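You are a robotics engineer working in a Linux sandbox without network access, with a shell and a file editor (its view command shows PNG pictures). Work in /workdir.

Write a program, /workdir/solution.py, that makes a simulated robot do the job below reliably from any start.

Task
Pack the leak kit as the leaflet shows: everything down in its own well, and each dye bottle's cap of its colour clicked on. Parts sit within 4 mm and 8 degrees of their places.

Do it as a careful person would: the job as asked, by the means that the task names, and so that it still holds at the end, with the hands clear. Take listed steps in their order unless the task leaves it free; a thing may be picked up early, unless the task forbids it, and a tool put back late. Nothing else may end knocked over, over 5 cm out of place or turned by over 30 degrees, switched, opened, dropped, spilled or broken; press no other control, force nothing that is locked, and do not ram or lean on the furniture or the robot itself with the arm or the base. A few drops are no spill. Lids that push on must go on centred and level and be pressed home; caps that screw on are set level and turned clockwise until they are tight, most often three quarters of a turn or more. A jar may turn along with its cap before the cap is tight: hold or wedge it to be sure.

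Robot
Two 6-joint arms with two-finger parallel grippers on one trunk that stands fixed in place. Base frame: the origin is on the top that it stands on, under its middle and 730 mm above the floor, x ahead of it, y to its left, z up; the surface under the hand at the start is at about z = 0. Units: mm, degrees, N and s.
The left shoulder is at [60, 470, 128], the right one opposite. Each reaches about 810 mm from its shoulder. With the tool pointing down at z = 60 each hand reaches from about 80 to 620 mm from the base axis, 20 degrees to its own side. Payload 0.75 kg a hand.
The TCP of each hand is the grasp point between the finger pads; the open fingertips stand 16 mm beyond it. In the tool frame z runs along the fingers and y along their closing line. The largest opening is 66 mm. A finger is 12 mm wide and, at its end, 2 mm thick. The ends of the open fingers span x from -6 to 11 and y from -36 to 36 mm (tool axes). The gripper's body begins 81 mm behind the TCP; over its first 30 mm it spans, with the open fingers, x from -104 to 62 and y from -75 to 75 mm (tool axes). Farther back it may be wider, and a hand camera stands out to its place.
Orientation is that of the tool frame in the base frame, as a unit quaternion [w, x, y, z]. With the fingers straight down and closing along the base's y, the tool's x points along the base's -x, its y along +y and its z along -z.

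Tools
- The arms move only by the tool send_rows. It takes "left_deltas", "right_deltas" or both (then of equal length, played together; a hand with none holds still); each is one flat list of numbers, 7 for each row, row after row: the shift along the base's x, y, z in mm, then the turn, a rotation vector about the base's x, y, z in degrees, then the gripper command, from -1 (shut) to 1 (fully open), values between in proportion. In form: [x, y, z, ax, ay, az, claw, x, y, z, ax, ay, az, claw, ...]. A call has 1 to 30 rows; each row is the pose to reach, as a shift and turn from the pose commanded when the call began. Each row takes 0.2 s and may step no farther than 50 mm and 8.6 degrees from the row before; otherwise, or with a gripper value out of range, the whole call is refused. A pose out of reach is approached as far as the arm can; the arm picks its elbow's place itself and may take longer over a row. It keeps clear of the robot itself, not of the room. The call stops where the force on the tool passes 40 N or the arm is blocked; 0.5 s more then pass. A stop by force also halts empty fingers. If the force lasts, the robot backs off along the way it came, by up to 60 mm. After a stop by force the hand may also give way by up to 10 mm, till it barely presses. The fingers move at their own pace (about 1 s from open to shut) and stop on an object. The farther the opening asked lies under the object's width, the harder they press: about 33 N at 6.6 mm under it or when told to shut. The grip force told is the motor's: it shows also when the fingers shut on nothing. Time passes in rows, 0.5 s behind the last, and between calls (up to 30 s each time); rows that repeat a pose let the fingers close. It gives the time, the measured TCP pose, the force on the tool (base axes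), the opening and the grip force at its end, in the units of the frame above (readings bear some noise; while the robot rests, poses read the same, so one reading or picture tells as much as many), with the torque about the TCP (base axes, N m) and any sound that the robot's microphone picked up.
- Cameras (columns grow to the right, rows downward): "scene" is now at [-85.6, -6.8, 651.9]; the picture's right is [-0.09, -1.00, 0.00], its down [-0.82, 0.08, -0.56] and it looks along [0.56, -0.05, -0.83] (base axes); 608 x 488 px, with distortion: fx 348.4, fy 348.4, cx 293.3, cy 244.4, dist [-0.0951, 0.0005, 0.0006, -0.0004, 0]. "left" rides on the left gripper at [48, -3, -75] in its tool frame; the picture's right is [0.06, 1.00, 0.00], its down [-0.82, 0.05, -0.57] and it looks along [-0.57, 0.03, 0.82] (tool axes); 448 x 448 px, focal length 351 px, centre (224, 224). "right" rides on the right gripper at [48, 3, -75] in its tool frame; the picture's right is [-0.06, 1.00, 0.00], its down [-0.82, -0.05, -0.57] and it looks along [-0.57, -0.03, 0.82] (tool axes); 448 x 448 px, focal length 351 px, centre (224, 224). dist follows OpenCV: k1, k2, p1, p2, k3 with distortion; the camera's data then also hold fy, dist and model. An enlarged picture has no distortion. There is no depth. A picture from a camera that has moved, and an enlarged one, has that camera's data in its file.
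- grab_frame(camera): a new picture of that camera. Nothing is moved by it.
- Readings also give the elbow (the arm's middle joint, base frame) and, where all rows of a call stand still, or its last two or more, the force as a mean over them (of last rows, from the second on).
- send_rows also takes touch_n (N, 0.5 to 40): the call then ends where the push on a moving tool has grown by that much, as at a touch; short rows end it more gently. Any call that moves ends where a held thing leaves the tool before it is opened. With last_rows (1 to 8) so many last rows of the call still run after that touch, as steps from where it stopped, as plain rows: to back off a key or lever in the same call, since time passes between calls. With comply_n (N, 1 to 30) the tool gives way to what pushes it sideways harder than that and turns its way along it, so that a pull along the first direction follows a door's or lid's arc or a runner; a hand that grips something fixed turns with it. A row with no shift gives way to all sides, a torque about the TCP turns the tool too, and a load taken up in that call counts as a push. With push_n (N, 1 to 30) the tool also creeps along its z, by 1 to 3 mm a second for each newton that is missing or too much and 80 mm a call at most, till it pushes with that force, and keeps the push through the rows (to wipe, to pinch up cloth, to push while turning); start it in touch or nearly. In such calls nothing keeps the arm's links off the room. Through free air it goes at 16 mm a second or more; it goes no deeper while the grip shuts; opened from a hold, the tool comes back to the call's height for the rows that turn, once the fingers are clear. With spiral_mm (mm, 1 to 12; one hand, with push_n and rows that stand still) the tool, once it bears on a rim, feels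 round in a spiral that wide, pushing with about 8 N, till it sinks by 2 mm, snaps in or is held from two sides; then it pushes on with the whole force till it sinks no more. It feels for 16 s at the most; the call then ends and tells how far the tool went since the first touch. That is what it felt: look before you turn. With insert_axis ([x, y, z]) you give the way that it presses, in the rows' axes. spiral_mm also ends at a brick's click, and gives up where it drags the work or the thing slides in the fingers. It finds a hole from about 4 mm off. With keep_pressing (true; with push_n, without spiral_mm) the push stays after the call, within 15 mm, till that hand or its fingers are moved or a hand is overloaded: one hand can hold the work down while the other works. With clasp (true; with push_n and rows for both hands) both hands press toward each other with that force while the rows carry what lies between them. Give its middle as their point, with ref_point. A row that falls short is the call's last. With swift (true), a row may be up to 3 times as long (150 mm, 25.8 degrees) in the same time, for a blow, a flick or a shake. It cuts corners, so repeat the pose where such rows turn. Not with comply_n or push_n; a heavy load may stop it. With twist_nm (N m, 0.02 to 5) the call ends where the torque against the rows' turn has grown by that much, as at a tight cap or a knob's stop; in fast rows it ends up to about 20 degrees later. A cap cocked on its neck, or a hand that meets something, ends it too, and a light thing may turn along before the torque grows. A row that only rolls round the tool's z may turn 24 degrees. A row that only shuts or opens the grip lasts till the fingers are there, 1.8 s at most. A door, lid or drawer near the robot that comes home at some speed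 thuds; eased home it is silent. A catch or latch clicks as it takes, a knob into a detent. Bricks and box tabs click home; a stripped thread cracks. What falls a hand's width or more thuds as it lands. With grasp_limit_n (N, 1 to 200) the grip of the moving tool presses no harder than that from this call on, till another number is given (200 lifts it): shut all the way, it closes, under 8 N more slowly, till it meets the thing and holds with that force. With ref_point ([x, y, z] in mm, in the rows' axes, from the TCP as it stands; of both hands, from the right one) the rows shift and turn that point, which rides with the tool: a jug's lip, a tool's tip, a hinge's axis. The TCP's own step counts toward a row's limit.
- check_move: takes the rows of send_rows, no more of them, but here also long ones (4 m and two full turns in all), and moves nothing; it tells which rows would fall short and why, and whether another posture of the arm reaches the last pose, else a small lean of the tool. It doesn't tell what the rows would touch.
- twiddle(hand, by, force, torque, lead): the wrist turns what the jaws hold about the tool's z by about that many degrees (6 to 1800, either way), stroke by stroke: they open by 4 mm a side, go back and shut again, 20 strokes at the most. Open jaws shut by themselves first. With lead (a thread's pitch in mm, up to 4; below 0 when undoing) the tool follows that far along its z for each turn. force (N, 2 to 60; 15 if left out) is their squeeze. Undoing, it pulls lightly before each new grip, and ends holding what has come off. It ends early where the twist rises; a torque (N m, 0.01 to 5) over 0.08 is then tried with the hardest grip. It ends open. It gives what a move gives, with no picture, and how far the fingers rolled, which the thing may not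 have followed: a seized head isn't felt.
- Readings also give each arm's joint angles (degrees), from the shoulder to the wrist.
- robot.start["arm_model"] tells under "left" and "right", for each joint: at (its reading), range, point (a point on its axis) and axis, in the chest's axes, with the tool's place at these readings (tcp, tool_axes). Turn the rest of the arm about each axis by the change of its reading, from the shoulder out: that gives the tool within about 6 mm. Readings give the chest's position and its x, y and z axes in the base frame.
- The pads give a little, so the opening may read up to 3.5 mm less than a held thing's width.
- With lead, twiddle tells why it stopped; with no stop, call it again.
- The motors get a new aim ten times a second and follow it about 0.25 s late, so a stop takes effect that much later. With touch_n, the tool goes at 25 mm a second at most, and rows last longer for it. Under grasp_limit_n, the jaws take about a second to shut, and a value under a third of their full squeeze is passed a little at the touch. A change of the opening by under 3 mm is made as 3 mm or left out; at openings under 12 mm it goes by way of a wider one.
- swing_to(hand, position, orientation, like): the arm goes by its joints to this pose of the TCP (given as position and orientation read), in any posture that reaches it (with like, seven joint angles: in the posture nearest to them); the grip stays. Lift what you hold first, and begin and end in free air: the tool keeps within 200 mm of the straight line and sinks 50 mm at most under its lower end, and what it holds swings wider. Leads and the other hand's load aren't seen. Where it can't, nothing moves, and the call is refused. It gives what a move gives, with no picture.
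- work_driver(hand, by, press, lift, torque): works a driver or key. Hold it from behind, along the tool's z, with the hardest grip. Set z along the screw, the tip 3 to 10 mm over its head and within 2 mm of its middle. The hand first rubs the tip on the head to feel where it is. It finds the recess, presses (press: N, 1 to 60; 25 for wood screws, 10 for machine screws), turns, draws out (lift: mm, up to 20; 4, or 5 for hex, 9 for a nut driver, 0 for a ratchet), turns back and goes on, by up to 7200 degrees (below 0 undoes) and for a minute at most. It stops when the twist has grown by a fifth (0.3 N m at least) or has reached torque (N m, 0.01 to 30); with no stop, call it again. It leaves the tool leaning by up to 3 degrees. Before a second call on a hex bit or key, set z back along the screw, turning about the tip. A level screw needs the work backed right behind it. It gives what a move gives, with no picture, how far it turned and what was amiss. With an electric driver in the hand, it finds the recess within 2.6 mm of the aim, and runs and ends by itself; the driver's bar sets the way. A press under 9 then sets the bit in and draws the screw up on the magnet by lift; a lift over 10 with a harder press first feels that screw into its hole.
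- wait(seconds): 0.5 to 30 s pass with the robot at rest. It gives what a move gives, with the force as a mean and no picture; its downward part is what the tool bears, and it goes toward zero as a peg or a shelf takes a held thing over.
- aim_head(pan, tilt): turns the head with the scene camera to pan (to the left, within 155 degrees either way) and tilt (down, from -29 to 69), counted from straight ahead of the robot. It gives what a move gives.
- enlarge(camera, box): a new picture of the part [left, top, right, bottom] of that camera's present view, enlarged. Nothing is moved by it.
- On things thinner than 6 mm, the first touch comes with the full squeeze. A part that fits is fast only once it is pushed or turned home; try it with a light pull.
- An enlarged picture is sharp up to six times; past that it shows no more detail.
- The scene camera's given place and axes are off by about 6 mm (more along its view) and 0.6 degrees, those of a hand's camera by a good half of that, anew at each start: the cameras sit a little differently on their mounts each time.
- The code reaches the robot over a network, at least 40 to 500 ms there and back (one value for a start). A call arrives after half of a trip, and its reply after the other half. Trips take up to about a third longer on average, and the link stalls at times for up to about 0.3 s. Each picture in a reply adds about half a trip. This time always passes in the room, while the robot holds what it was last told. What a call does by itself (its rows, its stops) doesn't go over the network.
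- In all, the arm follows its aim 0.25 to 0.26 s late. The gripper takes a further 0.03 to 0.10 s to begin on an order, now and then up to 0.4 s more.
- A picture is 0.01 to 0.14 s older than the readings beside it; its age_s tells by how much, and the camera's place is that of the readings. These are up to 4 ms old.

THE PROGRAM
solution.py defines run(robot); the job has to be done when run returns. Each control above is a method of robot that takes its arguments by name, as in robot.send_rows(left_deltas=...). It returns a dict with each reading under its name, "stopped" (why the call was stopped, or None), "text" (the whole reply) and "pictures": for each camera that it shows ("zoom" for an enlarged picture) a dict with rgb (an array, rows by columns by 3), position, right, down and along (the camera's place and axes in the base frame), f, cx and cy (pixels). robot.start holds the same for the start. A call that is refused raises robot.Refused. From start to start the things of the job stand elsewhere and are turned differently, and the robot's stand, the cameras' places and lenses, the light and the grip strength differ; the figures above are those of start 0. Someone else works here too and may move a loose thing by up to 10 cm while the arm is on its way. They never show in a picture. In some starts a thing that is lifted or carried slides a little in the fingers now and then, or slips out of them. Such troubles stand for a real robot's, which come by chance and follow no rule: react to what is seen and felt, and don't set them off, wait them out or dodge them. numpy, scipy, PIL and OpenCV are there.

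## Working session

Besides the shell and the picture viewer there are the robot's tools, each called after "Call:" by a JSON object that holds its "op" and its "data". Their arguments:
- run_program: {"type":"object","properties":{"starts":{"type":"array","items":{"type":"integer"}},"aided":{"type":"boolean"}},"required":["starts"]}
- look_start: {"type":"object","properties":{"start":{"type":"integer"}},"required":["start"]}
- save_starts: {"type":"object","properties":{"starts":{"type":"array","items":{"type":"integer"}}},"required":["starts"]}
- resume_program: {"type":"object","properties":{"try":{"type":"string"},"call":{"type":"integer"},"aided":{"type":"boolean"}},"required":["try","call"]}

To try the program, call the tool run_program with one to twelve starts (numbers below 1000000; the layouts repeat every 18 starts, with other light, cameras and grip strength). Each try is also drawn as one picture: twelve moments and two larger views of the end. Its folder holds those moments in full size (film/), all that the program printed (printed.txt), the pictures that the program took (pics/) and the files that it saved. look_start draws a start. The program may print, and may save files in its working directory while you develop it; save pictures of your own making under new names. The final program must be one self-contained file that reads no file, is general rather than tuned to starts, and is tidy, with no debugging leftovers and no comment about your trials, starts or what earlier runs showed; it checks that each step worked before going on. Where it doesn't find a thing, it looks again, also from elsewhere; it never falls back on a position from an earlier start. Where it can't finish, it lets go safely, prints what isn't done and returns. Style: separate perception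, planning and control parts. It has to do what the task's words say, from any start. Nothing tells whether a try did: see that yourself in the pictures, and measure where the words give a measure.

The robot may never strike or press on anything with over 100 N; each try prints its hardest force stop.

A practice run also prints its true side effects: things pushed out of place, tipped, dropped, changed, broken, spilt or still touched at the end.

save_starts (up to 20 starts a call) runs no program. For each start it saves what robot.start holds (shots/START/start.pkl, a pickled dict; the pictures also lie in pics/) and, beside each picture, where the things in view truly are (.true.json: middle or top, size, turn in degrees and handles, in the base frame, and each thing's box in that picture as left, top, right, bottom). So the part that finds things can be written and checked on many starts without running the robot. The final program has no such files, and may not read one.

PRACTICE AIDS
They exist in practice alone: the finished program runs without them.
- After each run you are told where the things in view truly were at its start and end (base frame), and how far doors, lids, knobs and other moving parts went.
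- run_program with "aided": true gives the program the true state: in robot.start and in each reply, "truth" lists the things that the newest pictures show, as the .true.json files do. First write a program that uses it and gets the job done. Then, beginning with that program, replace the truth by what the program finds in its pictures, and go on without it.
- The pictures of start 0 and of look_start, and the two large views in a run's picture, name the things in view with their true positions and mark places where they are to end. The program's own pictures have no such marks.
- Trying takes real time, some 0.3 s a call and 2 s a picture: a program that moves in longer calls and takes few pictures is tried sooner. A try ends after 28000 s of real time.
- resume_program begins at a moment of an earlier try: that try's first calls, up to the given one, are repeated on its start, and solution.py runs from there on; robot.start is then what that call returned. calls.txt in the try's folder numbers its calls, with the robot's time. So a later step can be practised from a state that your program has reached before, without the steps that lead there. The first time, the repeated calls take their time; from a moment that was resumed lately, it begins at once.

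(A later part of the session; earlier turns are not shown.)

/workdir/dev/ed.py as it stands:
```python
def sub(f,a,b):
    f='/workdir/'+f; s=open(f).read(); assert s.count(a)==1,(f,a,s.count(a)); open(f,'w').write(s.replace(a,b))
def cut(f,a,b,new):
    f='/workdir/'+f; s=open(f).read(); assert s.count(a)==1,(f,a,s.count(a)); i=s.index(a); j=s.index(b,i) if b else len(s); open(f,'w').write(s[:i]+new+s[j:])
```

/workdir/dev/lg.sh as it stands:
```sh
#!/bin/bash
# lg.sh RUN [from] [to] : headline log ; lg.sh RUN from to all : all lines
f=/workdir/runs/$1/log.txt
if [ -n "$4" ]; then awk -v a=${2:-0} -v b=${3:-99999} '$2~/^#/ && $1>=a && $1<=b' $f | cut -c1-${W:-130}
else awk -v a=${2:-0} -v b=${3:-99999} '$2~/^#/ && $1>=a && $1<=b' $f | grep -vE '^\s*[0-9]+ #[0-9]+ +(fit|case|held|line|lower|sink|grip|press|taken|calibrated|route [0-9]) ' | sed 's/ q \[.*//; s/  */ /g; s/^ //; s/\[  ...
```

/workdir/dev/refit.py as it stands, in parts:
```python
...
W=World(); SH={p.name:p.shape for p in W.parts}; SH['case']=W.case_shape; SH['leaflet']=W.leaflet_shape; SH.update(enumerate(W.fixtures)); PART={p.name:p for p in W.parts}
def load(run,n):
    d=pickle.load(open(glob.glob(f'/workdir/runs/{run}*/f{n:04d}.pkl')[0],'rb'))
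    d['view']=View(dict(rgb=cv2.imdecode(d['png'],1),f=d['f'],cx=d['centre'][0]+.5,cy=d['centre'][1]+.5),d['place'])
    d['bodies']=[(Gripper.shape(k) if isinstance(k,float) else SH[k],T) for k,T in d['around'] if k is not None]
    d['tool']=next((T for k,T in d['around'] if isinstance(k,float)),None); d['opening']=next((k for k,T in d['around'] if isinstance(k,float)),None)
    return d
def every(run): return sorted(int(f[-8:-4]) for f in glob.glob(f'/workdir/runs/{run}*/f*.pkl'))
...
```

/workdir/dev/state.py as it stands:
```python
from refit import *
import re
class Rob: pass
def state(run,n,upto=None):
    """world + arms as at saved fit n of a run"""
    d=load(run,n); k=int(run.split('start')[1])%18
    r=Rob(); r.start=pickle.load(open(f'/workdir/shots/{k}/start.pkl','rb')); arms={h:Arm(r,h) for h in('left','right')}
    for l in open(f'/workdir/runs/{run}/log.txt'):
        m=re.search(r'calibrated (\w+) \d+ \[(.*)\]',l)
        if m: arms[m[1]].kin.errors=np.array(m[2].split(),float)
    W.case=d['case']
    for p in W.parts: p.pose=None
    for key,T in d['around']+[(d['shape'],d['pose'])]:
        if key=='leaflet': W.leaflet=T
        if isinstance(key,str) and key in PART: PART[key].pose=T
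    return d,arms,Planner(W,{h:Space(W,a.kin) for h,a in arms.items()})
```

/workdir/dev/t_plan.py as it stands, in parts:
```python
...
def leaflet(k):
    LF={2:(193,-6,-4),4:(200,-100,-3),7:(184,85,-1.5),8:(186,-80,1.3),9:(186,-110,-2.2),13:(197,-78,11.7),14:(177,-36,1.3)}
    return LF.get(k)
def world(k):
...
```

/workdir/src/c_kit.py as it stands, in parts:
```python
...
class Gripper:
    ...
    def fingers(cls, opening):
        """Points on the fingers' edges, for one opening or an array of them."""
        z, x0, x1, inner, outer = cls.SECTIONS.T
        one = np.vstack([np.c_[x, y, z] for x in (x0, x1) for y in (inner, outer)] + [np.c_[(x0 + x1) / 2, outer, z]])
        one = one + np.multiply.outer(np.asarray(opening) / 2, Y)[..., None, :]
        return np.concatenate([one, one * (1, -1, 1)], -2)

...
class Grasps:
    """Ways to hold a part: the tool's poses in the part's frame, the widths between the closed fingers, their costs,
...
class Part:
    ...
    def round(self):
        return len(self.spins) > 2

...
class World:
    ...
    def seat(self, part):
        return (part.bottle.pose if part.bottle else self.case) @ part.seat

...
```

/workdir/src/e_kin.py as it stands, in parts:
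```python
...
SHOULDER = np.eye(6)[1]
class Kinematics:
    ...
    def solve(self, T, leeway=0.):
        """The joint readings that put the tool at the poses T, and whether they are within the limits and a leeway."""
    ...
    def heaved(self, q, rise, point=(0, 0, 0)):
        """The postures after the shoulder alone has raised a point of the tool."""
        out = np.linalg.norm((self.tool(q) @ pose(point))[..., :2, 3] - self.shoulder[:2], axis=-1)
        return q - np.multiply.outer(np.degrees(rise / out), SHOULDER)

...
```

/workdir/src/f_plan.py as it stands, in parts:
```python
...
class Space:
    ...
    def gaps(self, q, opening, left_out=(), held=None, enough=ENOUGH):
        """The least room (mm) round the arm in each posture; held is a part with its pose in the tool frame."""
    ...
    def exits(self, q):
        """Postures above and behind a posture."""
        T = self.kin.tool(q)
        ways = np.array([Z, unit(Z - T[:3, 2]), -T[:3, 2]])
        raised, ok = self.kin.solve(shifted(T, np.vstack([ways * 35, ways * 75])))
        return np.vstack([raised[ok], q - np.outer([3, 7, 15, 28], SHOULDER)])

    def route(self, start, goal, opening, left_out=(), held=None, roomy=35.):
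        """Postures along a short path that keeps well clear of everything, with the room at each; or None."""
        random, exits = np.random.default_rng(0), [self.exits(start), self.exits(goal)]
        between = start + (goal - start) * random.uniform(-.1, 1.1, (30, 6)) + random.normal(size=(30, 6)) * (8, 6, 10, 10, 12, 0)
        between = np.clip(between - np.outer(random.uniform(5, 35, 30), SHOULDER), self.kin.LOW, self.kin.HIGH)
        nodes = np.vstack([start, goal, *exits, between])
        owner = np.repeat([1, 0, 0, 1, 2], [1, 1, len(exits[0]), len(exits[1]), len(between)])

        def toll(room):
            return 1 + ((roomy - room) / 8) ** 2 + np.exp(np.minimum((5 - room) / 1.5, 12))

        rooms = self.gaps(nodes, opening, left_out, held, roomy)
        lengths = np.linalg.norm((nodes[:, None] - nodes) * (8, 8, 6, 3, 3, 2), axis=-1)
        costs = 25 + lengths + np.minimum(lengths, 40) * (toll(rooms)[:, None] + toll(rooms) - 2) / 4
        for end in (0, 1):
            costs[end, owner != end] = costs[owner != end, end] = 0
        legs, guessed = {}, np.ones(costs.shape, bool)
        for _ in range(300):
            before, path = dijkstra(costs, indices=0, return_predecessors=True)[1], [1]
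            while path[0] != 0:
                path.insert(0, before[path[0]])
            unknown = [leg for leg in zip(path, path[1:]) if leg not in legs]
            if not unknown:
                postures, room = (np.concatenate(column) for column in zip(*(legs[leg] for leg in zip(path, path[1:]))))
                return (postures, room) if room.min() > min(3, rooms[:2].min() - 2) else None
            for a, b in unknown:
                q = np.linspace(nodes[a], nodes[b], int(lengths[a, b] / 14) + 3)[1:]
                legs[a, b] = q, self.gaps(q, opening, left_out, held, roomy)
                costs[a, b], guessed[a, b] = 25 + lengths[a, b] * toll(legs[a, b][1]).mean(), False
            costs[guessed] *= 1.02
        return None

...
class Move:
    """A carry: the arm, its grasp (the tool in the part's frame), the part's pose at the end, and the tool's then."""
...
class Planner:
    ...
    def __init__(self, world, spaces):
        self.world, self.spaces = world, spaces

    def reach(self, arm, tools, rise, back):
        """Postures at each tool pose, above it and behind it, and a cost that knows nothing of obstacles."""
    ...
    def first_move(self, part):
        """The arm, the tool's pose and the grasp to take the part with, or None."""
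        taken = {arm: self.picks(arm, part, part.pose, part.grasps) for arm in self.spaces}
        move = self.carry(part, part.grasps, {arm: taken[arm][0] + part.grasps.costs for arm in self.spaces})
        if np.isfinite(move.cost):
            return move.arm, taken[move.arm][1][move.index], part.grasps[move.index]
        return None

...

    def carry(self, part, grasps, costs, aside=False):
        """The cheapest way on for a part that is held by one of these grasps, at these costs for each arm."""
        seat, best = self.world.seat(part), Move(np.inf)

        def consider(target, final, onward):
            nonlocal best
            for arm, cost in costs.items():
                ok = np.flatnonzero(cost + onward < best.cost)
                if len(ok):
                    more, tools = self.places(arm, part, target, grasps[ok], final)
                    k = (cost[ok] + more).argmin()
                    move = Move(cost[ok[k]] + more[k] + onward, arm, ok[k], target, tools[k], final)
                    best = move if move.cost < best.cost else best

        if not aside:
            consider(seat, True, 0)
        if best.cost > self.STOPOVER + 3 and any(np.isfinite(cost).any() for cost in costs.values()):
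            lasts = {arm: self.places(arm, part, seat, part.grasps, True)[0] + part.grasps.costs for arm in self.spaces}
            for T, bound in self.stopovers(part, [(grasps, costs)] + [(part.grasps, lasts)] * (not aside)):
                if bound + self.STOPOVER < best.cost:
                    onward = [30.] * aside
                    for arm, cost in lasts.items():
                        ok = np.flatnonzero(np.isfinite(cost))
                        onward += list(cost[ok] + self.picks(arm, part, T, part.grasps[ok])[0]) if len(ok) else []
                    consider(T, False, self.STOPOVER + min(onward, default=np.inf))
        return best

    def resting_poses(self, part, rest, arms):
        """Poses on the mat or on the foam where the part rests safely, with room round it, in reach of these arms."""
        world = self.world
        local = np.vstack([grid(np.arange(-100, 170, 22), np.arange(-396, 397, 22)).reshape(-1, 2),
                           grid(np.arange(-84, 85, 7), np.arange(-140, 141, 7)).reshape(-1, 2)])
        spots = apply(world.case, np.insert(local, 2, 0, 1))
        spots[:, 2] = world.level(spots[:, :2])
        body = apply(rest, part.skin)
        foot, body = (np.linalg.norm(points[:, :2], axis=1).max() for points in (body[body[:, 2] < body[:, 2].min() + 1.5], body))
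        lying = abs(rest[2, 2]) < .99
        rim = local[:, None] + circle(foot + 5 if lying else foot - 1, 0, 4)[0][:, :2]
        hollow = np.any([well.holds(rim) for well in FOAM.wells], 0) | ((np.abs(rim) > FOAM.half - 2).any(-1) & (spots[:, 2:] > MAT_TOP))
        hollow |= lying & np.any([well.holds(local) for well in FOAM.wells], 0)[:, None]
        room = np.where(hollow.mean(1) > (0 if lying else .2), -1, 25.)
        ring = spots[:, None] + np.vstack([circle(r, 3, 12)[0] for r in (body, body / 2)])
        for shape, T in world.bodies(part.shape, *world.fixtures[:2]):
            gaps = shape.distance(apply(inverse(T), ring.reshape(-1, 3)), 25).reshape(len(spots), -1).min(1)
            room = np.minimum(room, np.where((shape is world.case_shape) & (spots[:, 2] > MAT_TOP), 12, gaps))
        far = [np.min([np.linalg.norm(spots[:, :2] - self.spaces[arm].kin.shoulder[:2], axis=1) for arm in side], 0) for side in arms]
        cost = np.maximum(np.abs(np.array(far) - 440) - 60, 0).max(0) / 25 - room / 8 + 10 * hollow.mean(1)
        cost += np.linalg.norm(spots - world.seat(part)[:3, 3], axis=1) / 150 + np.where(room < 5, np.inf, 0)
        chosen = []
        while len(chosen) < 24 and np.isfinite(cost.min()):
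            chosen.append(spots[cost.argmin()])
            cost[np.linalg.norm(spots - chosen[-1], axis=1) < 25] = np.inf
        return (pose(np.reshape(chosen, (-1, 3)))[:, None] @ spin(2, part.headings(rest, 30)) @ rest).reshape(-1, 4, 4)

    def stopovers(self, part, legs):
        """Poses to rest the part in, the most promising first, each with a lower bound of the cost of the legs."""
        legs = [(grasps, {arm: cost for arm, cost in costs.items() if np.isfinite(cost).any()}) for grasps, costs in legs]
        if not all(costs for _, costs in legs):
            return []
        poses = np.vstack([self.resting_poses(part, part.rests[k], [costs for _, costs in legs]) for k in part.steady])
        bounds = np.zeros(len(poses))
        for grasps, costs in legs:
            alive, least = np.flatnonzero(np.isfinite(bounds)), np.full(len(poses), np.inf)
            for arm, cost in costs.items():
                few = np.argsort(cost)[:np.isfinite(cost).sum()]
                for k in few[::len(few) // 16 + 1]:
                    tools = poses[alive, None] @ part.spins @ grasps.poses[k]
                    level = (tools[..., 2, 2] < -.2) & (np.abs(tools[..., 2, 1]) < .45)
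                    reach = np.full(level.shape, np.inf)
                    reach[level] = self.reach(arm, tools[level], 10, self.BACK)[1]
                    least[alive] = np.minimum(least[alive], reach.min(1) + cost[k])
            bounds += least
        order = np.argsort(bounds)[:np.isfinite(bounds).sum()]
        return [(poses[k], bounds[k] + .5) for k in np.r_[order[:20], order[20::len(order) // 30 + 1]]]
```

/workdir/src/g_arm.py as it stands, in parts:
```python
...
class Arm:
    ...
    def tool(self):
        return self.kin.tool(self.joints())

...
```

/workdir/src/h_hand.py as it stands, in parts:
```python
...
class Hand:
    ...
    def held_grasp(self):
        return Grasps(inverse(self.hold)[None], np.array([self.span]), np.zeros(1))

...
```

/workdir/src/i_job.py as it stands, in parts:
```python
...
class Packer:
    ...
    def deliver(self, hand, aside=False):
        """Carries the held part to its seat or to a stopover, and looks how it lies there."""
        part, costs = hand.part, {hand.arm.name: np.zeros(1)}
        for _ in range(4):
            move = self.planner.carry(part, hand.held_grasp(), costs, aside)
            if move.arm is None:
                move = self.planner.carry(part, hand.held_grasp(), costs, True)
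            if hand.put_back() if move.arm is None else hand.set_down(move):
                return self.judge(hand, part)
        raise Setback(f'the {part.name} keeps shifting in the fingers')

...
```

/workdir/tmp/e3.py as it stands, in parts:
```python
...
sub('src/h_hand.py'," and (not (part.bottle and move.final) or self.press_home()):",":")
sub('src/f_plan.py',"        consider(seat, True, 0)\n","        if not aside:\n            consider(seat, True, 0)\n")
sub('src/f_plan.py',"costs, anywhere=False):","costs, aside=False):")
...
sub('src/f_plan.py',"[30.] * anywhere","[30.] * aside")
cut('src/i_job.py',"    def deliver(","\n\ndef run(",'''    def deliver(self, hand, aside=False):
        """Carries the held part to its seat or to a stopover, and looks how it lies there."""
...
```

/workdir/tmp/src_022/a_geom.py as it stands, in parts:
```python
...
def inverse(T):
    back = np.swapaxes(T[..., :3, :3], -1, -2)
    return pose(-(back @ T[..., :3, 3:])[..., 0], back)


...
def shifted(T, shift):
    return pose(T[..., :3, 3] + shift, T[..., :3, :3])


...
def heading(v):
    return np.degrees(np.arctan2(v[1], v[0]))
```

```bash
cd /workdir && cat > dev/e1.py <<'EOF'
from ed import *
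f='src/f_plan.py'
sub(f,"""        far = [np.min([np.linalg.norm(spots[:, :2] - self.spaces[arm].kin.shoulder[:2], axis=1) for arm in side], 0) for side in arms]
        cost = np.maximum(np.abs(np.array(far) - 440) - 60, 0).max(0) / 25 - room / 8 + 10 * hollow.mean(1)
        cost += np.linalg.norm(spots - world.seat(part)[:3, 3], axis=1) / 150 + np.where(room < 5, np.inf, 0)
        chosen = []
        while len(chosen) < 24 and np.isfinite(cost.min()):
            chosen.append(spots[cost.argmin()])
            cost[np.linalg.norm(spots - chosen[-1], axis=1) < 25] = np.inf
""","""        cost = np.where(room < 5, np.inf, np.linalg.norm(spots - world.seat(part)[:3, 3], axis=1) / 150 - room / 8 + 10 * hollow.mean(1))
        far = {arm: np.linalg.norm(spots[:, :2] - space.kin.shoulder[:2], axis=1) for arm, space in self.spaces.items()}
        chosen = []
        for team in teams * (24 // len(teams) + 4 * (len(teams) > 1)):
            total = cost + np.max([np.maximum(np.abs(far[arm] - 440) - 60, 0) for arm in team], 0) / 25
            if np.isfinite(total.min()):
                chosen.append(spots[total.argmin()])
                cost[np.linalg.norm(spots - chosen[-1], axis=1) < 25] = np.inf
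""")
sub(f,'''    def resting_poses(self, part, rest, arms):
        """Poses on the mat or on the foam where the part rests safely, with room round it, in reach of these arms."""''',
'''    def resting_poses(self, part, rest, teams):
        """Poses on the mat or on the foam where the part rests safely, with room round it: for each team of arms some
        that are in reach of all of them."""''')
sub(f,"""        poses = np.vstack([self.resting_poses(part, part.rests[k], [costs for _, costs in legs]) for k in part.steady])
""","""        teams = sorted({tuple(sorted({giver, taker})) for giver in legs[0][1] for taker in legs[-1][1]})
        poses = np.vstack([self.resting_poses(part, part.rests[k], teams) for k in part.steady])
""")
sub(f,"""        self.world, self.spaces = world, spaces

    def reach""","""        self.world, self.spaces, self.intended = world, spaces, Move(np.inf)

    def reach""")
sub(f,"""        move = self.carry(part, part.grasps, {arm: taken[arm][0] + part.grasps.costs for arm in self.spaces})
""","""        move = self.intended = self.carry(part, part.grasps, {arm: taken[arm][0] + part.grasps.costs for arm in self.spaces})
""")
sub(f,'''    def carry(self, part, grasps, costs, aside=False):''','''    def next_move(self, part, arm, grasp, aside):
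        """The way on for a part in the fingers. A way to its seat that has turned out not to work is shunned."""
        move = self.carry(part, grasp, {arm: np.zeros(1)}, aside)
        if self.intended.final and not (move.final or aside):
            self.spaces[arm].shunned.append(self.intended.tool)
        self.intended = move
        return move if move.arm or aside else self.next_move(part, arm, grasp, True)

    def carry(self, part, grasps, costs, aside=False):''')
f='src/i_job.py'
sub(f,"""        part, costs = hand.part, {hand.arm.name: np.zeros(1)}
        for _ in range(4):
            move = self.planner.carry(part, hand.held_grasp(), costs, aside)
            if move.arm is None:
                move = self.planner.carry(part, hand.held_grasp(), costs, True)
""","""        part = hand.part
        for _ in range(4):
            move = self.planner.next_move(part, hand.arm.name, hand.held_grasp(), aside)
""")
EOF
cd dev && python3 e1.py && cat > v.py <<'EOF'
from state import *
d,arms,P=state('024_start21',112); p=PART['gauge']
t=time.time(); P.first_move(p); m=P.intended; print(m.cost,m.target[:3,3],m.final,time.time()-t)
EOF
timeout 300 python3 v.py; cd ..; grep -n "no free route" runs/024_start32/log.txt | head -3; W=170 dev/lg.sh 024_start32 | tail -22
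```

```text
13.401271088092662 [516.39 -11.32  42.  ] False 0.3292725086212158
398: 817 #593 SETBACK no free route
424:    raise Setback('no free route')
674 #479 NEAR long rod None
674 #479 SETBACK it is not where it was
681 #486 FOUND [('long rod', [616.0, -68.0, 26.0])] missing [] 2.09
681 #487 TAKE short rod left [618. 87.1 25.8] tilt 35 w 14.10
703 #501 SET short rod final cost 12.14 tilt 28 lift 11.2
715 #509 stray [-0.2 0.6 -0.9 -1.3 0.4] h-2.0 F [-5 4 -1]
725 #517 both d172 q0.59/231 d173 q0.59/231 [0. -0.2 -0.5 0.3 -0. -0. ]
725 #517 PACKED short rod [0.5 -1.6 -0.8 0.5 0. -0.3] TRUE [-10.7 13.4 0.5] tilt 35 yaw 90.0
725 #520 GONE ['long rod']
725 #523 FOUND [('long rod', [616.0, -68.0, 26.0])] missing [] 1.97
725 #524 TAKE torch right [617.8 -223.4 31.4] tilt 15 w 23.90
747 #538 SET torch final cost 5.90 tilt 1 lift 11.2
780 #563 stray [-0.8 0. 1.3 -0.3 -0. ] h0.4 F [-1 -1 1]
789 #571 both d188 q0.59/231 d189 q0.59/231 [-0.1 1.4 1.9 0.6 0. 0.2]
789 #571 PACKED torch [-1.2 -1.9 -0.8 -2.5 -0. -0.5] TRUE [-11.2 12.7 0.7] tilt 3 yaw 90.0
789 #574 GONE ['long rod']
789 #577 FOUND [('long rod', [616.0, -68.0, 26.0])] missing [] 2.07
789 #578 TAKE blue bottle left [255.3 247.1 14. ] tilt 38 w 28.20
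817 #593 SET blue bottle final cost 4.70 tilt 49 lift 0.0
817 #593 route None 0.42
817 #593 SETBACK no free route
817 #593 END real 1279 cpu 58
```

```bash
cd /workdir && W=200 dev/lg.sh 024_start32 789 820 all; cat > dev/v.py <<'EOF'
from state import *
run='024_start32'; n=every(run)[-1]
d,arms,P=state(run,n); p=PART['blue bottle']; print(d['tag'],d['shape'],W.leaflet[:3,3],heading(W.leaflet[:3,0]))
mv=pickle.load(open(f'/workdir/runs/{run}/moves.pkl','rb'))[-1]; q=mv['q']; print(q)
S=P.spaces['left']; T=S.kin.tool(q); hold=inverse(T)@p.pose
m=P.carry(p,Grasps(inverse(hold)[None],np.array([28.2]),np.zeros(1)),{'left':np.zeros(1)}); print(m.cost)
goal=S.kin.heaved(S.kin.solve(shifted(m.tool,p.depth*Z))[0],9); print(goal)
for nm,qq in (('start',q),('goal',goal)):
    print(nm,S.gaps(qq[None],45,[p.shape],(p,hold),35),S.gaps(S.exits(qq),45,[p.shape],(p,hold),35).round(1))
r=S.route(q,goal,45,[p.shape],(p,hold)); print(r and r[1].round(1))
EOF
cd dev && timeout 300 python3 v.py
```

```text
 789 #571    both d188 q0.59/231 d189 q0.59/231 [-0.1  1.4  1.9  0.6  0.   0.2]
 789 #571 PACKED torch [-1.2 -1.9 -0.8 -2.5 -0.  -0.5] TRUE [-11.2  12.7   0.7] tilt 3 yaw 90.0
 789 #574 GONE ['long rod']
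 789 #577 FOUND [('long rod', [616.0, -68.0, 26.0])] missing [] 2.07
 789 #578    fit long rod d190 q0.14/146 [-0.7  3.8 -0.1 -0.8  0.  -0.7]
 789 #578 TAKE blue bottle left [255.3 247.1  14. ] tilt 38 w 28.20 q [ 76.3  -1.  149.5 -63.   40.3 -50.8]
 802 #582    fit blue bottle d191 q0.76/245 [ 0.2 -0.1 -0.4 -0.  -1.3 -0.8]
 804 #584    fit blue bottle d192 q0.67/260 [-0.6 -0.2  0.4 -0.  -0.7  0.1]
 804 #584    fit blue bottle d193 q0.82/244 [ 0.9 -0.3 -2.6 -0.1 -3.9  0.2]
 808 #587    line [ 1.1  0.7  0.3 -0.2 -0.3] -> [-0.5  0.7  0.7  0.  -0.3] h6 2
 811 #590    lower [ 0.9 -0.8  1.5 -0.1 -0.2 -0.4] 3
 816 #591    grip 0.00 -> 26.50 15.80
 816 #591   taken True TRUE [-11.3  14.3   2.9] tilt 90 yaw 88.0
 817 #593    held d194 q0.81/214 [ 0.2  0.1 -1.2 -0.2 -0.3  0.3] w 26.50 
 817 #593 SET blue bottle final cost 4.70 tilt 49 lift 0.0 q [ 46.8  49.2  57.1  49.9  43.1 -70.5]
 817 #593    route None 0.42
 817 #593 SETBACK no free route
 817 #593 END real 1279 cpu 58
held blue bottle [188.69 -49.78   0.28] 1.5144042132761695
[ 79.27  -1.01 151.09 -71.18  43.58 -39.77]
4.6953116354843285
[ 46.85  46.99  55.63  47.74  45.12 -67.39]
start [7.] [ 7.  8.  7. 10. 21.  6.  6.  3. 16.]
goal [7.] [33. 28. 18. 35. 35. 35. 33. 35. 35. 35.]
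None
```

```bash
cd /workdir && cat > dev/e1.py <<'EOF'
from ed import *
f='src/f_plan.py'
cut(f,"    def route(self, start","        def toll(room):",'''    def route(self, start, goal, opening, left_out=(), held=None, roomy=35.):
        """Postures along a short path that keeps well clear of everything, with the room at each; or None."""
        random, exits = np.random.default_rng(0), [self.exits(start), self.exits(goal)]
        for count, scatter in ((30, 1), (80, 1.7), (160, 2.5)):
            between = start + (goal - start) * random.uniform(-.1, 1.1, (count, 6)) - np.outer(random.uniform(5, 35, count), SHOULDER)
            between = np.clip(between + scatter * random.normal(size=(count, 6)) * (8, 6, 10, 10, 12, 0), self.kin.LOW, self.kin.HIGH)
            found = self.link(start, goal, exits, between, lambda q: self.gaps(q, opening, left_out, held, roomy), roomy)
            if found:
                return found
        return None

    @staticmethod
    def link(start, goal, exits, between, gaps, roomy):
        """The best such path by way of the exits of both ends and of some postures between them."""
        nodes = np.vstack([start, goal, *exits, between])
        owner = np.repeat([1, 0, 0, 1, 2], [1, 1, len(exits[0]), len(exits[1]), len(between)])

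''')
sub(f,"rooms = self.gaps(nodes, opening, left_out, held, roomy)","rooms = gaps(nodes)")
sub(f,"legs[a, b] = q, self.gaps(q, opening, left_out, held, roomy)","legs[a, b] = q, gaps(q)")
EOF
cd dev && python3 e1.py && cat >> v.py <<'EOF'
t=time.time()
for k in range(8):
    rng=np.random.default_rng(k); qq=q+rng.normal(size=6)*.3; t=time.time()
    r=S.route(qq,goal+rng.normal(size=6)*.3*(1,0,0,1,1,1),45,[p.shape],(p,hold)); print(r and (len(r[1]),r[1].min().round(1),np.sort(r[1])[:12].round().tolist()),round(time.time()-t,2))
EOF
timeout 300 python3 v.py
```

```text
held blue bottle [188.69 -49.78   0.28] 1.5144042132761695
[ 79.27  -1.01 151.09 -71.18  43.58 -39.77]
4.6953116354843285
[ 46.85  46.99  55.63  47.74  45.12 -67.39]
start [7.] [ 7.  8.  7. 10. 21.  6.  6.  3. 16.]
goal [7.] [33. 28. 18. 35. 35. 35. 33. 35. 35. 35.]
[ 6.8  6.4  6.2  7.8  9.4 10.9 12.3 13.7 14.9 16.1 16.8 17.3 18.6 20.1 22.  24.1 26.3 28.8 32.4 35.  35.  35.  35.  35.  35.  35.  35.  35.  35.  35.  35.  35.  35.  35.  35.  35.  35.  35.  35.
 35.  35.  35.  35.  35.  35.  35.  35.  35.  35.  35.  35.  35.  35.  35.  35.  35.  35.  35.  35.  35.  35.  35.  35.  35.  35.  35.  35.  35.  35.  35.  35.  35.  35.  35.  35.  35.  35.  35.
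 35.  35.  35.  35.  35.  35.  35.  35.  35.  35.  35.  35.  35.  35.  35.  35.  35.  35.  35.  35.  35.  35.  35.  33.5 26.  19.   7.5]
(100, np.float64(7.0), [7.0, 7.0, 7.0, 7.0, 7.0, 8.0, 8.0, 8.0, 10.0, 11.0, 14.0, 17.0]) 0.24
(100, np.float64(6.4), [6.0, 7.0, 7.0, 7.0, 7.0, 7.0, 8.0, 8.0, 9.0, 11.0, 13.0, 17.0]) 0.25
(105, np.float64(5.2), [5.0, 5.0, 6.0, 7.0, 7.0, 9.0, 10.0, 12.0, 13.0, 15.0, 16.0, 17.0]) 0.25
(105, np.float64(5.0), [5.0, 5.0, 5.0, 7.0, 8.0, 9.0, 10.0, 11.0, 13.0, 14.0, 15.0, 16.0]) 0.24
(100, np.float64(7.6), [8.0, 9.0, 9.0, 9.0, 9.0, 10.0, 10.0, 10.0, 12.0, 14.0, 16.0, 18.0]) 0.22
(105, np.float64(6.8), [7.0, 7.0, 7.0, 8.0, 9.0, 10.0, 12.0, 13.0, 14.0, 16.0, 17.0, 17.0]) 0.24
(105, np.float64(1.9), [2.0, 2.0, 2.0, 4.0, 6.0, 8.0, 8.0, 10.0, 12.0, 14.0, 16.0, 16.0]) 0.26
(105, np.float64(5.1), [5.0, 5.0, 6.0, 7.0, 7.0, 9.0, 10.0, 12.0, 13.0, 15.0, 16.0, 17.0]) 0.26
```

```bash
cd /workdir
cat src/g_arm.py; cat dev/x2.py | head -40
```

```text
# ======================================================================================
# Control: moving one arm and its fingers
# ======================================================================================

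class Setback(Exception):
    """A step didn't go as planned."""


class Arm:
    """Moves one arm by joint paths, aiming ahead of each joint by its sag and its friction."""

    JUMP = np.array([.12, .25, .6, .25, .5, .3])  # a joint that breaks loose goes at least so far
    SCATTER = np.array([.06, .12, .2, .1, .17, .13])  # and it comes to rest about so far from where it should
    TEAMS = np.insert((np.arange(32)[:, None] >> np.arange(5)) & 1, 1, 1, 1)  # the shoulder with any of the other joints

    def __init__(self, robot, name):
        self.robot, self.name, self.reading = robot, name, robot.start
        mount = inverse(self.read_pose()) @ View(robot.start['pictures'][name]).place
        self.kin = Kinematics(robot.start['arm_model'][name], np.array(robot.start['chest position']), mount)
        self.opening, self.aim, self.way, self.adrift = Gripper.FULL_OPENING, None, np.zeros(6), True
        self.trim = np.zeros((2, 6))  # what each joint's lag has been found to differ by, going back and going on
        self.clicked = False

    def value(self, key):
        return self.reading[f'{self.name}_{key}']

    def read_pose(self):
        w, x, y, z = self.value('orientation')
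        return pose(self.value('position'), Rotation.from_quat([x, y, z, w]).as_matrix())

    def joints(self):
        """The joint readings, sharpened by the finer reading of the tool's pose."""
        q = np.delete(np.array(self.value('joint angles')), 2)
        weight = 1 / np.array([.1, .1, .1, .06, .06, .06])
        slope = self.kin.jacobian(q) * weight[:, None]
        miss = difference(self.read_pose(), self.kin.nominal(q)[0]) * weight
        return q + np.linalg.solve(slope.T @ slope + np.eye(6) / .05 ** 2, slope.T @ miss)

    def tool(self):
        return self.kin.tool(self.joints())

    def width(self):
        return self.value('gripper_width')

    def lag(self, q, way):
        """By how much the joints stay off their aim at q, when they last moved this way (-1 to 1 each)."""
        T, elbow, wrist = self.kin.nominal(q)
        out = [np.linalg.norm(p[:2] - self.kin.shoulder[:2]) for p in (elbow, wrist, wrist + 75 * T[:3, 2])]
        load = np.dot(out, [8.9e-3, 3.7e-3, 7.4e-3]) * np.array([0, 1, 0, 0, 0, 0])
        sag, friction = .21 * load + [0, 0, .33, 0, 0, 0], .07 * load + [.16, .63, .45, .19, .27, .22]
        return sag - way * friction + ((1 - way) * self.trim[0] + (1 + way) * self.trim[1]) / 2

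    def note_lag(self, moved):
        """Learns from where these joints have come to rest in free air."""
        q = self.joints()
        self.trim += .3 * np.clip(q - self.aim - self.lag(q, self.way), -1, 1) * moved * (self.way == [[-1], [1]])

    def command(self, control, **arguments):
        try:
            self.reading = getattr(self.robot, control)(**arguments)
        except self.robot.Refused as refusal:
            raise Setback(f'refused: {refusal}') from None
        self.clicked |= any(sound in self.reading['text'] for sound in ('snap', 'click'))
        if self.reading['stopped']:
            self.aim, self.way, self.adrift = self.joints(), np.zeros(6), True
            raise Setback(self.reading['stopped'])

    def anchor(self):
        """Makes the commanded pose known again, by commanding the present one outright. Needs free air."""
        q = self.joints()
        aim = q - self.lag(q, np.zeros(6))
        T = self.kin.nominal(aim)[0]
        x, y, z, w = Rotation.from_matrix(T[:3, :3]).as_quat().tolist()
        self.command('swing_to', hand=self.name, position=T[:3, 3].tolist(), orientation=[w, x, y, z], like=np.insert(q, 2, 0).tolist())
        self.aim, self.way, self.adrift = aim, np.zeros(6), False

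    def play(self, aims, **options):
        """Sends one row for each aim, and more where aims lie too far apart."""
        rows = [self.aim]
        for aim in aims:
            step = difference(self.kin.nominal(aim)[0], self.kin.nominal(rows[-1])[0])
            parts = int(max(np.linalg.norm(step[:3]) / 47, np.linalg.norm(step[3:]) / 8.2)) + 1
            rows += list(np.linspace(rows[-1], aim, parts + 1)[1:])
        rows = np.array(rows[1:])
        while len(rows):
            deltas = difference(self.kin.nominal(rows[:30])[0], self.kin.nominal(self.aim)[0])
            count = int(np.argmax(np.r_[np.linalg.norm(deltas[:, 3:], axis=1), 180] > 165))
            flat = np.c_[deltas[:count], np.full(count, 2 * self.opening / Gripper.FULL_OPENING - 1)].ravel().tolist()
            self.command('send_rows', **{self.name + '_deltas': flat}, **options)
            self.aim, rows = rows[count - 1], rows[count:]

    def follow(self, path, speed):
        """Goes through the joint readings of a path at a speed, or at one for each, setting off and arriving gently."""
        corners = np.vstack([self.joints(), path])
        marks = np.arange(len(corners))
        shares = np.linspace(0, len(path), 200)
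        dense = np.array([np.interp(shares, marks, joint) for joint in corners.T]).T
        poses = self.kin.nominal(dense)[0]
        steps = difference(poses[1:], poses[:-1])
        spans = np.r_[0, np.maximum(np.linalg.norm(steps[:, :3], axis=1), 5.2 * np.linalg.norm(steps[:, 3:], axis=1)) + 1e-6]
        gone, limit = np.cumsum(spans), np.interp(shares, marks[1:], np.broadcast_to(speed, len(path)))
        limit[[0, -1]] = 25
        clock = np.cumsum(spans / (limit + 4 * np.abs(gone[:, None] - gone)).min(1))
        ticks = np.linspace(0, clock[-1], int(clock[-1] / .2) + 2)[1:]
        aims, before = [], corners[0]
        for q in np.array([np.interp(ticks, clock, joint) for joint in dense.T]).T:
            self.way = np.clip(self.way + (q - before) / .08, -1, 1)
            aims.append(q - self.lag(q, self.way))
            before = q
        self.play(aims + aims[-1:])
        self.note_lag(np.ptp(corners, axis=0) > 1)

    def glide(self, goal, speed=60.):
        """Takes the tool to a pose on a straight line."""
        start = self.tool()
        step = difference(goal, start)
        shares = np.linspace(0, 1, int(np.abs(step).max() / 8) + 2)[1:, None]
        path, ok = self.kin.solve(pose(start[:3, 3] + shares * step[:3], rot(shares * step[3:]) @ start[:3, :3]), 2.5)
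        if not ok.all() or np.abs(np.diff(np.vstack([self.joints(), path]), axis=0)).max() > 30:
            raise Setback('out of reach')
        self.follow(path, speed)

    def nudge(self, step, ahead=0., rows=1):
        """Turns those joints whose step isn't zero, and leaves the others stuck where they are."""
        q, moving = self.joints(), step != 0
        self.way = np.where(moving, np.sign(step), self.way)
        return [np.where(moving, q + share * step + ahead - self.lag(q, self.way), self.aim)
                for share in np.r_[np.arange(1, rows + 1) / rows, 1]]

    def heave(self, rise):
        """Raises or lowers the tool by the shoulder alone, which never lets it swerve."""
        q = self.joints()
        self.play(self.nudge(self.kin.heaved(q, rise) - q, rows=int(abs(rise) / 7) + 1))

    def height(self, goal, point):
        """How far a point of the tool is above where the goal puts it."""
        return ((self.tool() - goal) @ pose(point))[2, 3]

    def correction(self, goal, point, tolerance):
        """The joints' step that brings a point of the tool to where the goal puts it. A joint takes no part where
        its scatter would cost more than it gains, by the tolerance of each shift and turn."""
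        q = self.joints()
        landed = self.kin.heaved(q, -self.height(goal, point), point)
        miss = difference(goal @ pose(point), self.kin.tool(landed) @ pose(point))
        slope = self.kin.jacobian(landed, point) / tolerance[:, None]
        teams = slope * self.TEAMS[:, None]
        across = np.swapaxes(teams, 1, 2)
        steps = np.linalg.solve(across @ teams + np.eye(6) / 2.5 ** 2, (across @ (miss / tolerance))[..., None])[..., 0]
        level = slope - np.outer(slope[:, 1], slope[2] / slope[2, 1])
        costs = ((miss / tolerance - steps @ slope.T) ** 2).sum(1) + self.TEAMS @ (.5 * ((level * self.SCATTER) ** 2).sum(0) + .5)
        return landed - q + steps[costs.argmin()]

    def line_up(self, goal, point, tolerance, tries=7):
        """Sets the other joints, in free air above the goal, so that the shoulder alone can lower the tool onto it.
        Tells whether anything had to move."""
        start = self.reading
        for _ in range(tries):
            step = self.correction(goal, point, tolerance) * (1 - SHOULDER)
            if not step.any():
                break
            q, rises = self.joints(), self.kin.jacobian(self.joints(), point)[2]
            lowest = self.height(goal, point) + np.minimum(step * rises - (step != 0) * self.JUMP * np.abs(rises), 0).sum()
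            if lowest < 3:
                self.heave(6 - lowest)
                continue
            short = (step != 0) & (np.abs(step) < self.JUMP)
            run_up = np.where(short, step + 1.4 * self.JUMP * np.where(np.abs(rises) > 1, np.sign(rises), -np.sign(step)), step)
            aims = self.nudge(run_up)
            if short.any():
                self.way = np.where(short, np.sign(step - run_up), self.way)
                aims += [np.where(short, q + step - self.lag(q, self.way), aims[-1])] * 2
            self.play(aims)
            self.note_lag(step != 0)
        return self.reading is not start

    def lower(self, goal, point, slack=1.2):
        """Lowers a point of the tool by the shoulder to the height that the goal gives it, never pressing hard; tells
        how far above that it stays."""
        for ahead in (-.1, .1, .4):
            height, q = self.height(goal, point), self.joints()
            if height < slack:
                break
            self.play(self.nudge(self.kin.heaved(q, -height, point) - q, ahead, int(height / 4) + 1))
        return self.height(goal, point)

    def sink(self, goal, point, tolerance):
        """Takes a point of the tool straight down to where the goal puts it; tells how far above that it stays."""
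        self.play(self.nudge(self.correction(goal, point, tolerance), rows=2))
        return self.height(goal, point)

    def stray(self, goal):
        """The level shift and the turn that would bring the fingertips in line with the goal."""
        return difference(goal @ pose(Gripper.TIP), self.tool() @ pose(Gripper.TIP)) * (1, 1, 0, 1, 1, 1)

    def press(self, force, step, farthest=np.inf):
        """Presses straight down with the fingertips, by aiming past the joints as far as they give under that force
        (N) but no more than farthest, and aside by a shift and turn."""
        q, self.way = self.joints(), SHOULDER
        aside, (turns, shift) = np.linalg.solve(self.kin.jacobian(q, Gripper.TIP), step), self.kin.give(q, Gripper.TIP)
        self.play([q + aside + min(force, farthest / abs(shift[2])) * turns - self.lag(q, self.way)] * 3)

    def relax(self):
        """Aims each joint at the middle of its friction, so that the tool presses on nothing and stays where it is."""
        q, self.way = self.joints(), np.zeros(6)
        self.play([q - self.lag(q, self.way)])

    def grip(self, opening, force=200.):
        """Sets the fingers, and waits till they are there or hold something."""
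        rows = 1 + int(abs(opening - self.width()) / 33)
        self.opening = opening
        self.play([self.aim] * rows, grasp_limit_n=float(force))

    def look(self):
        """A view from the hand's camera, placed by the calibration."""
        view = View(self.robot.grab_frame(camera=self.name)['pictures'][self.name], self.tool() @ self.kin.lens())
        return view.screen([(Gripper.shape(self.width() + 2 * (self.opening == 0)), self.tool())])
def _main(robot):
    W=World(); H=Hand(robot,'right',W); H.swing_out(); arm=H.arm; out=[]
    def rec(tag): out.append(dict(tag=tag,a=arm.aim.copy(),q=arm.joints(),f=np.r_[arm.value('contact_force'),arm.value('torque')],t=arm.reading['time_s']))
    q=arm.kin.solve(pose([600,-330,200],about(2,20)@about(1,-15)@DOWN))[0]
    arm.follow([q-[0,3,0,0,0,0]+0,q]); rec('a')
    arm.follow([q+1.],30); rec('a')
    step=np.array([.06,.12,.08,.08,.08,.08])
    for k in range(14): arm.play([arm.aim+step]); rec('a')
    for k in range(3): arm.play([arm.aim]); rec('a')
    for k in range(32): arm.play([arm.aim-step]); rec('a')
    arm.reading=robot.wait(seconds=5.); rec('a')
    for k in range(30): arm.play([arm.aim+step]); rec('a')
    rnd=np.random.default_rng(1)
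    for k in range(16): arm.play([arm.aim+step*5]); rec('b')
    for k in range(16): arm.play([arm.aim-step*5]); rec('b')
    for k in range(10): arm.play(np.linspace(arm.aim,arm.aim+step*10,7)[1:]); rec('c')
    for k in range(10): arm.play(np.linspace(arm.aim,arm.aim-step*10,7)[1:]); rec('c')
    pickle.dump(out,open('probe.pkl','wb')); print(arm.reading['text'][:900])
```

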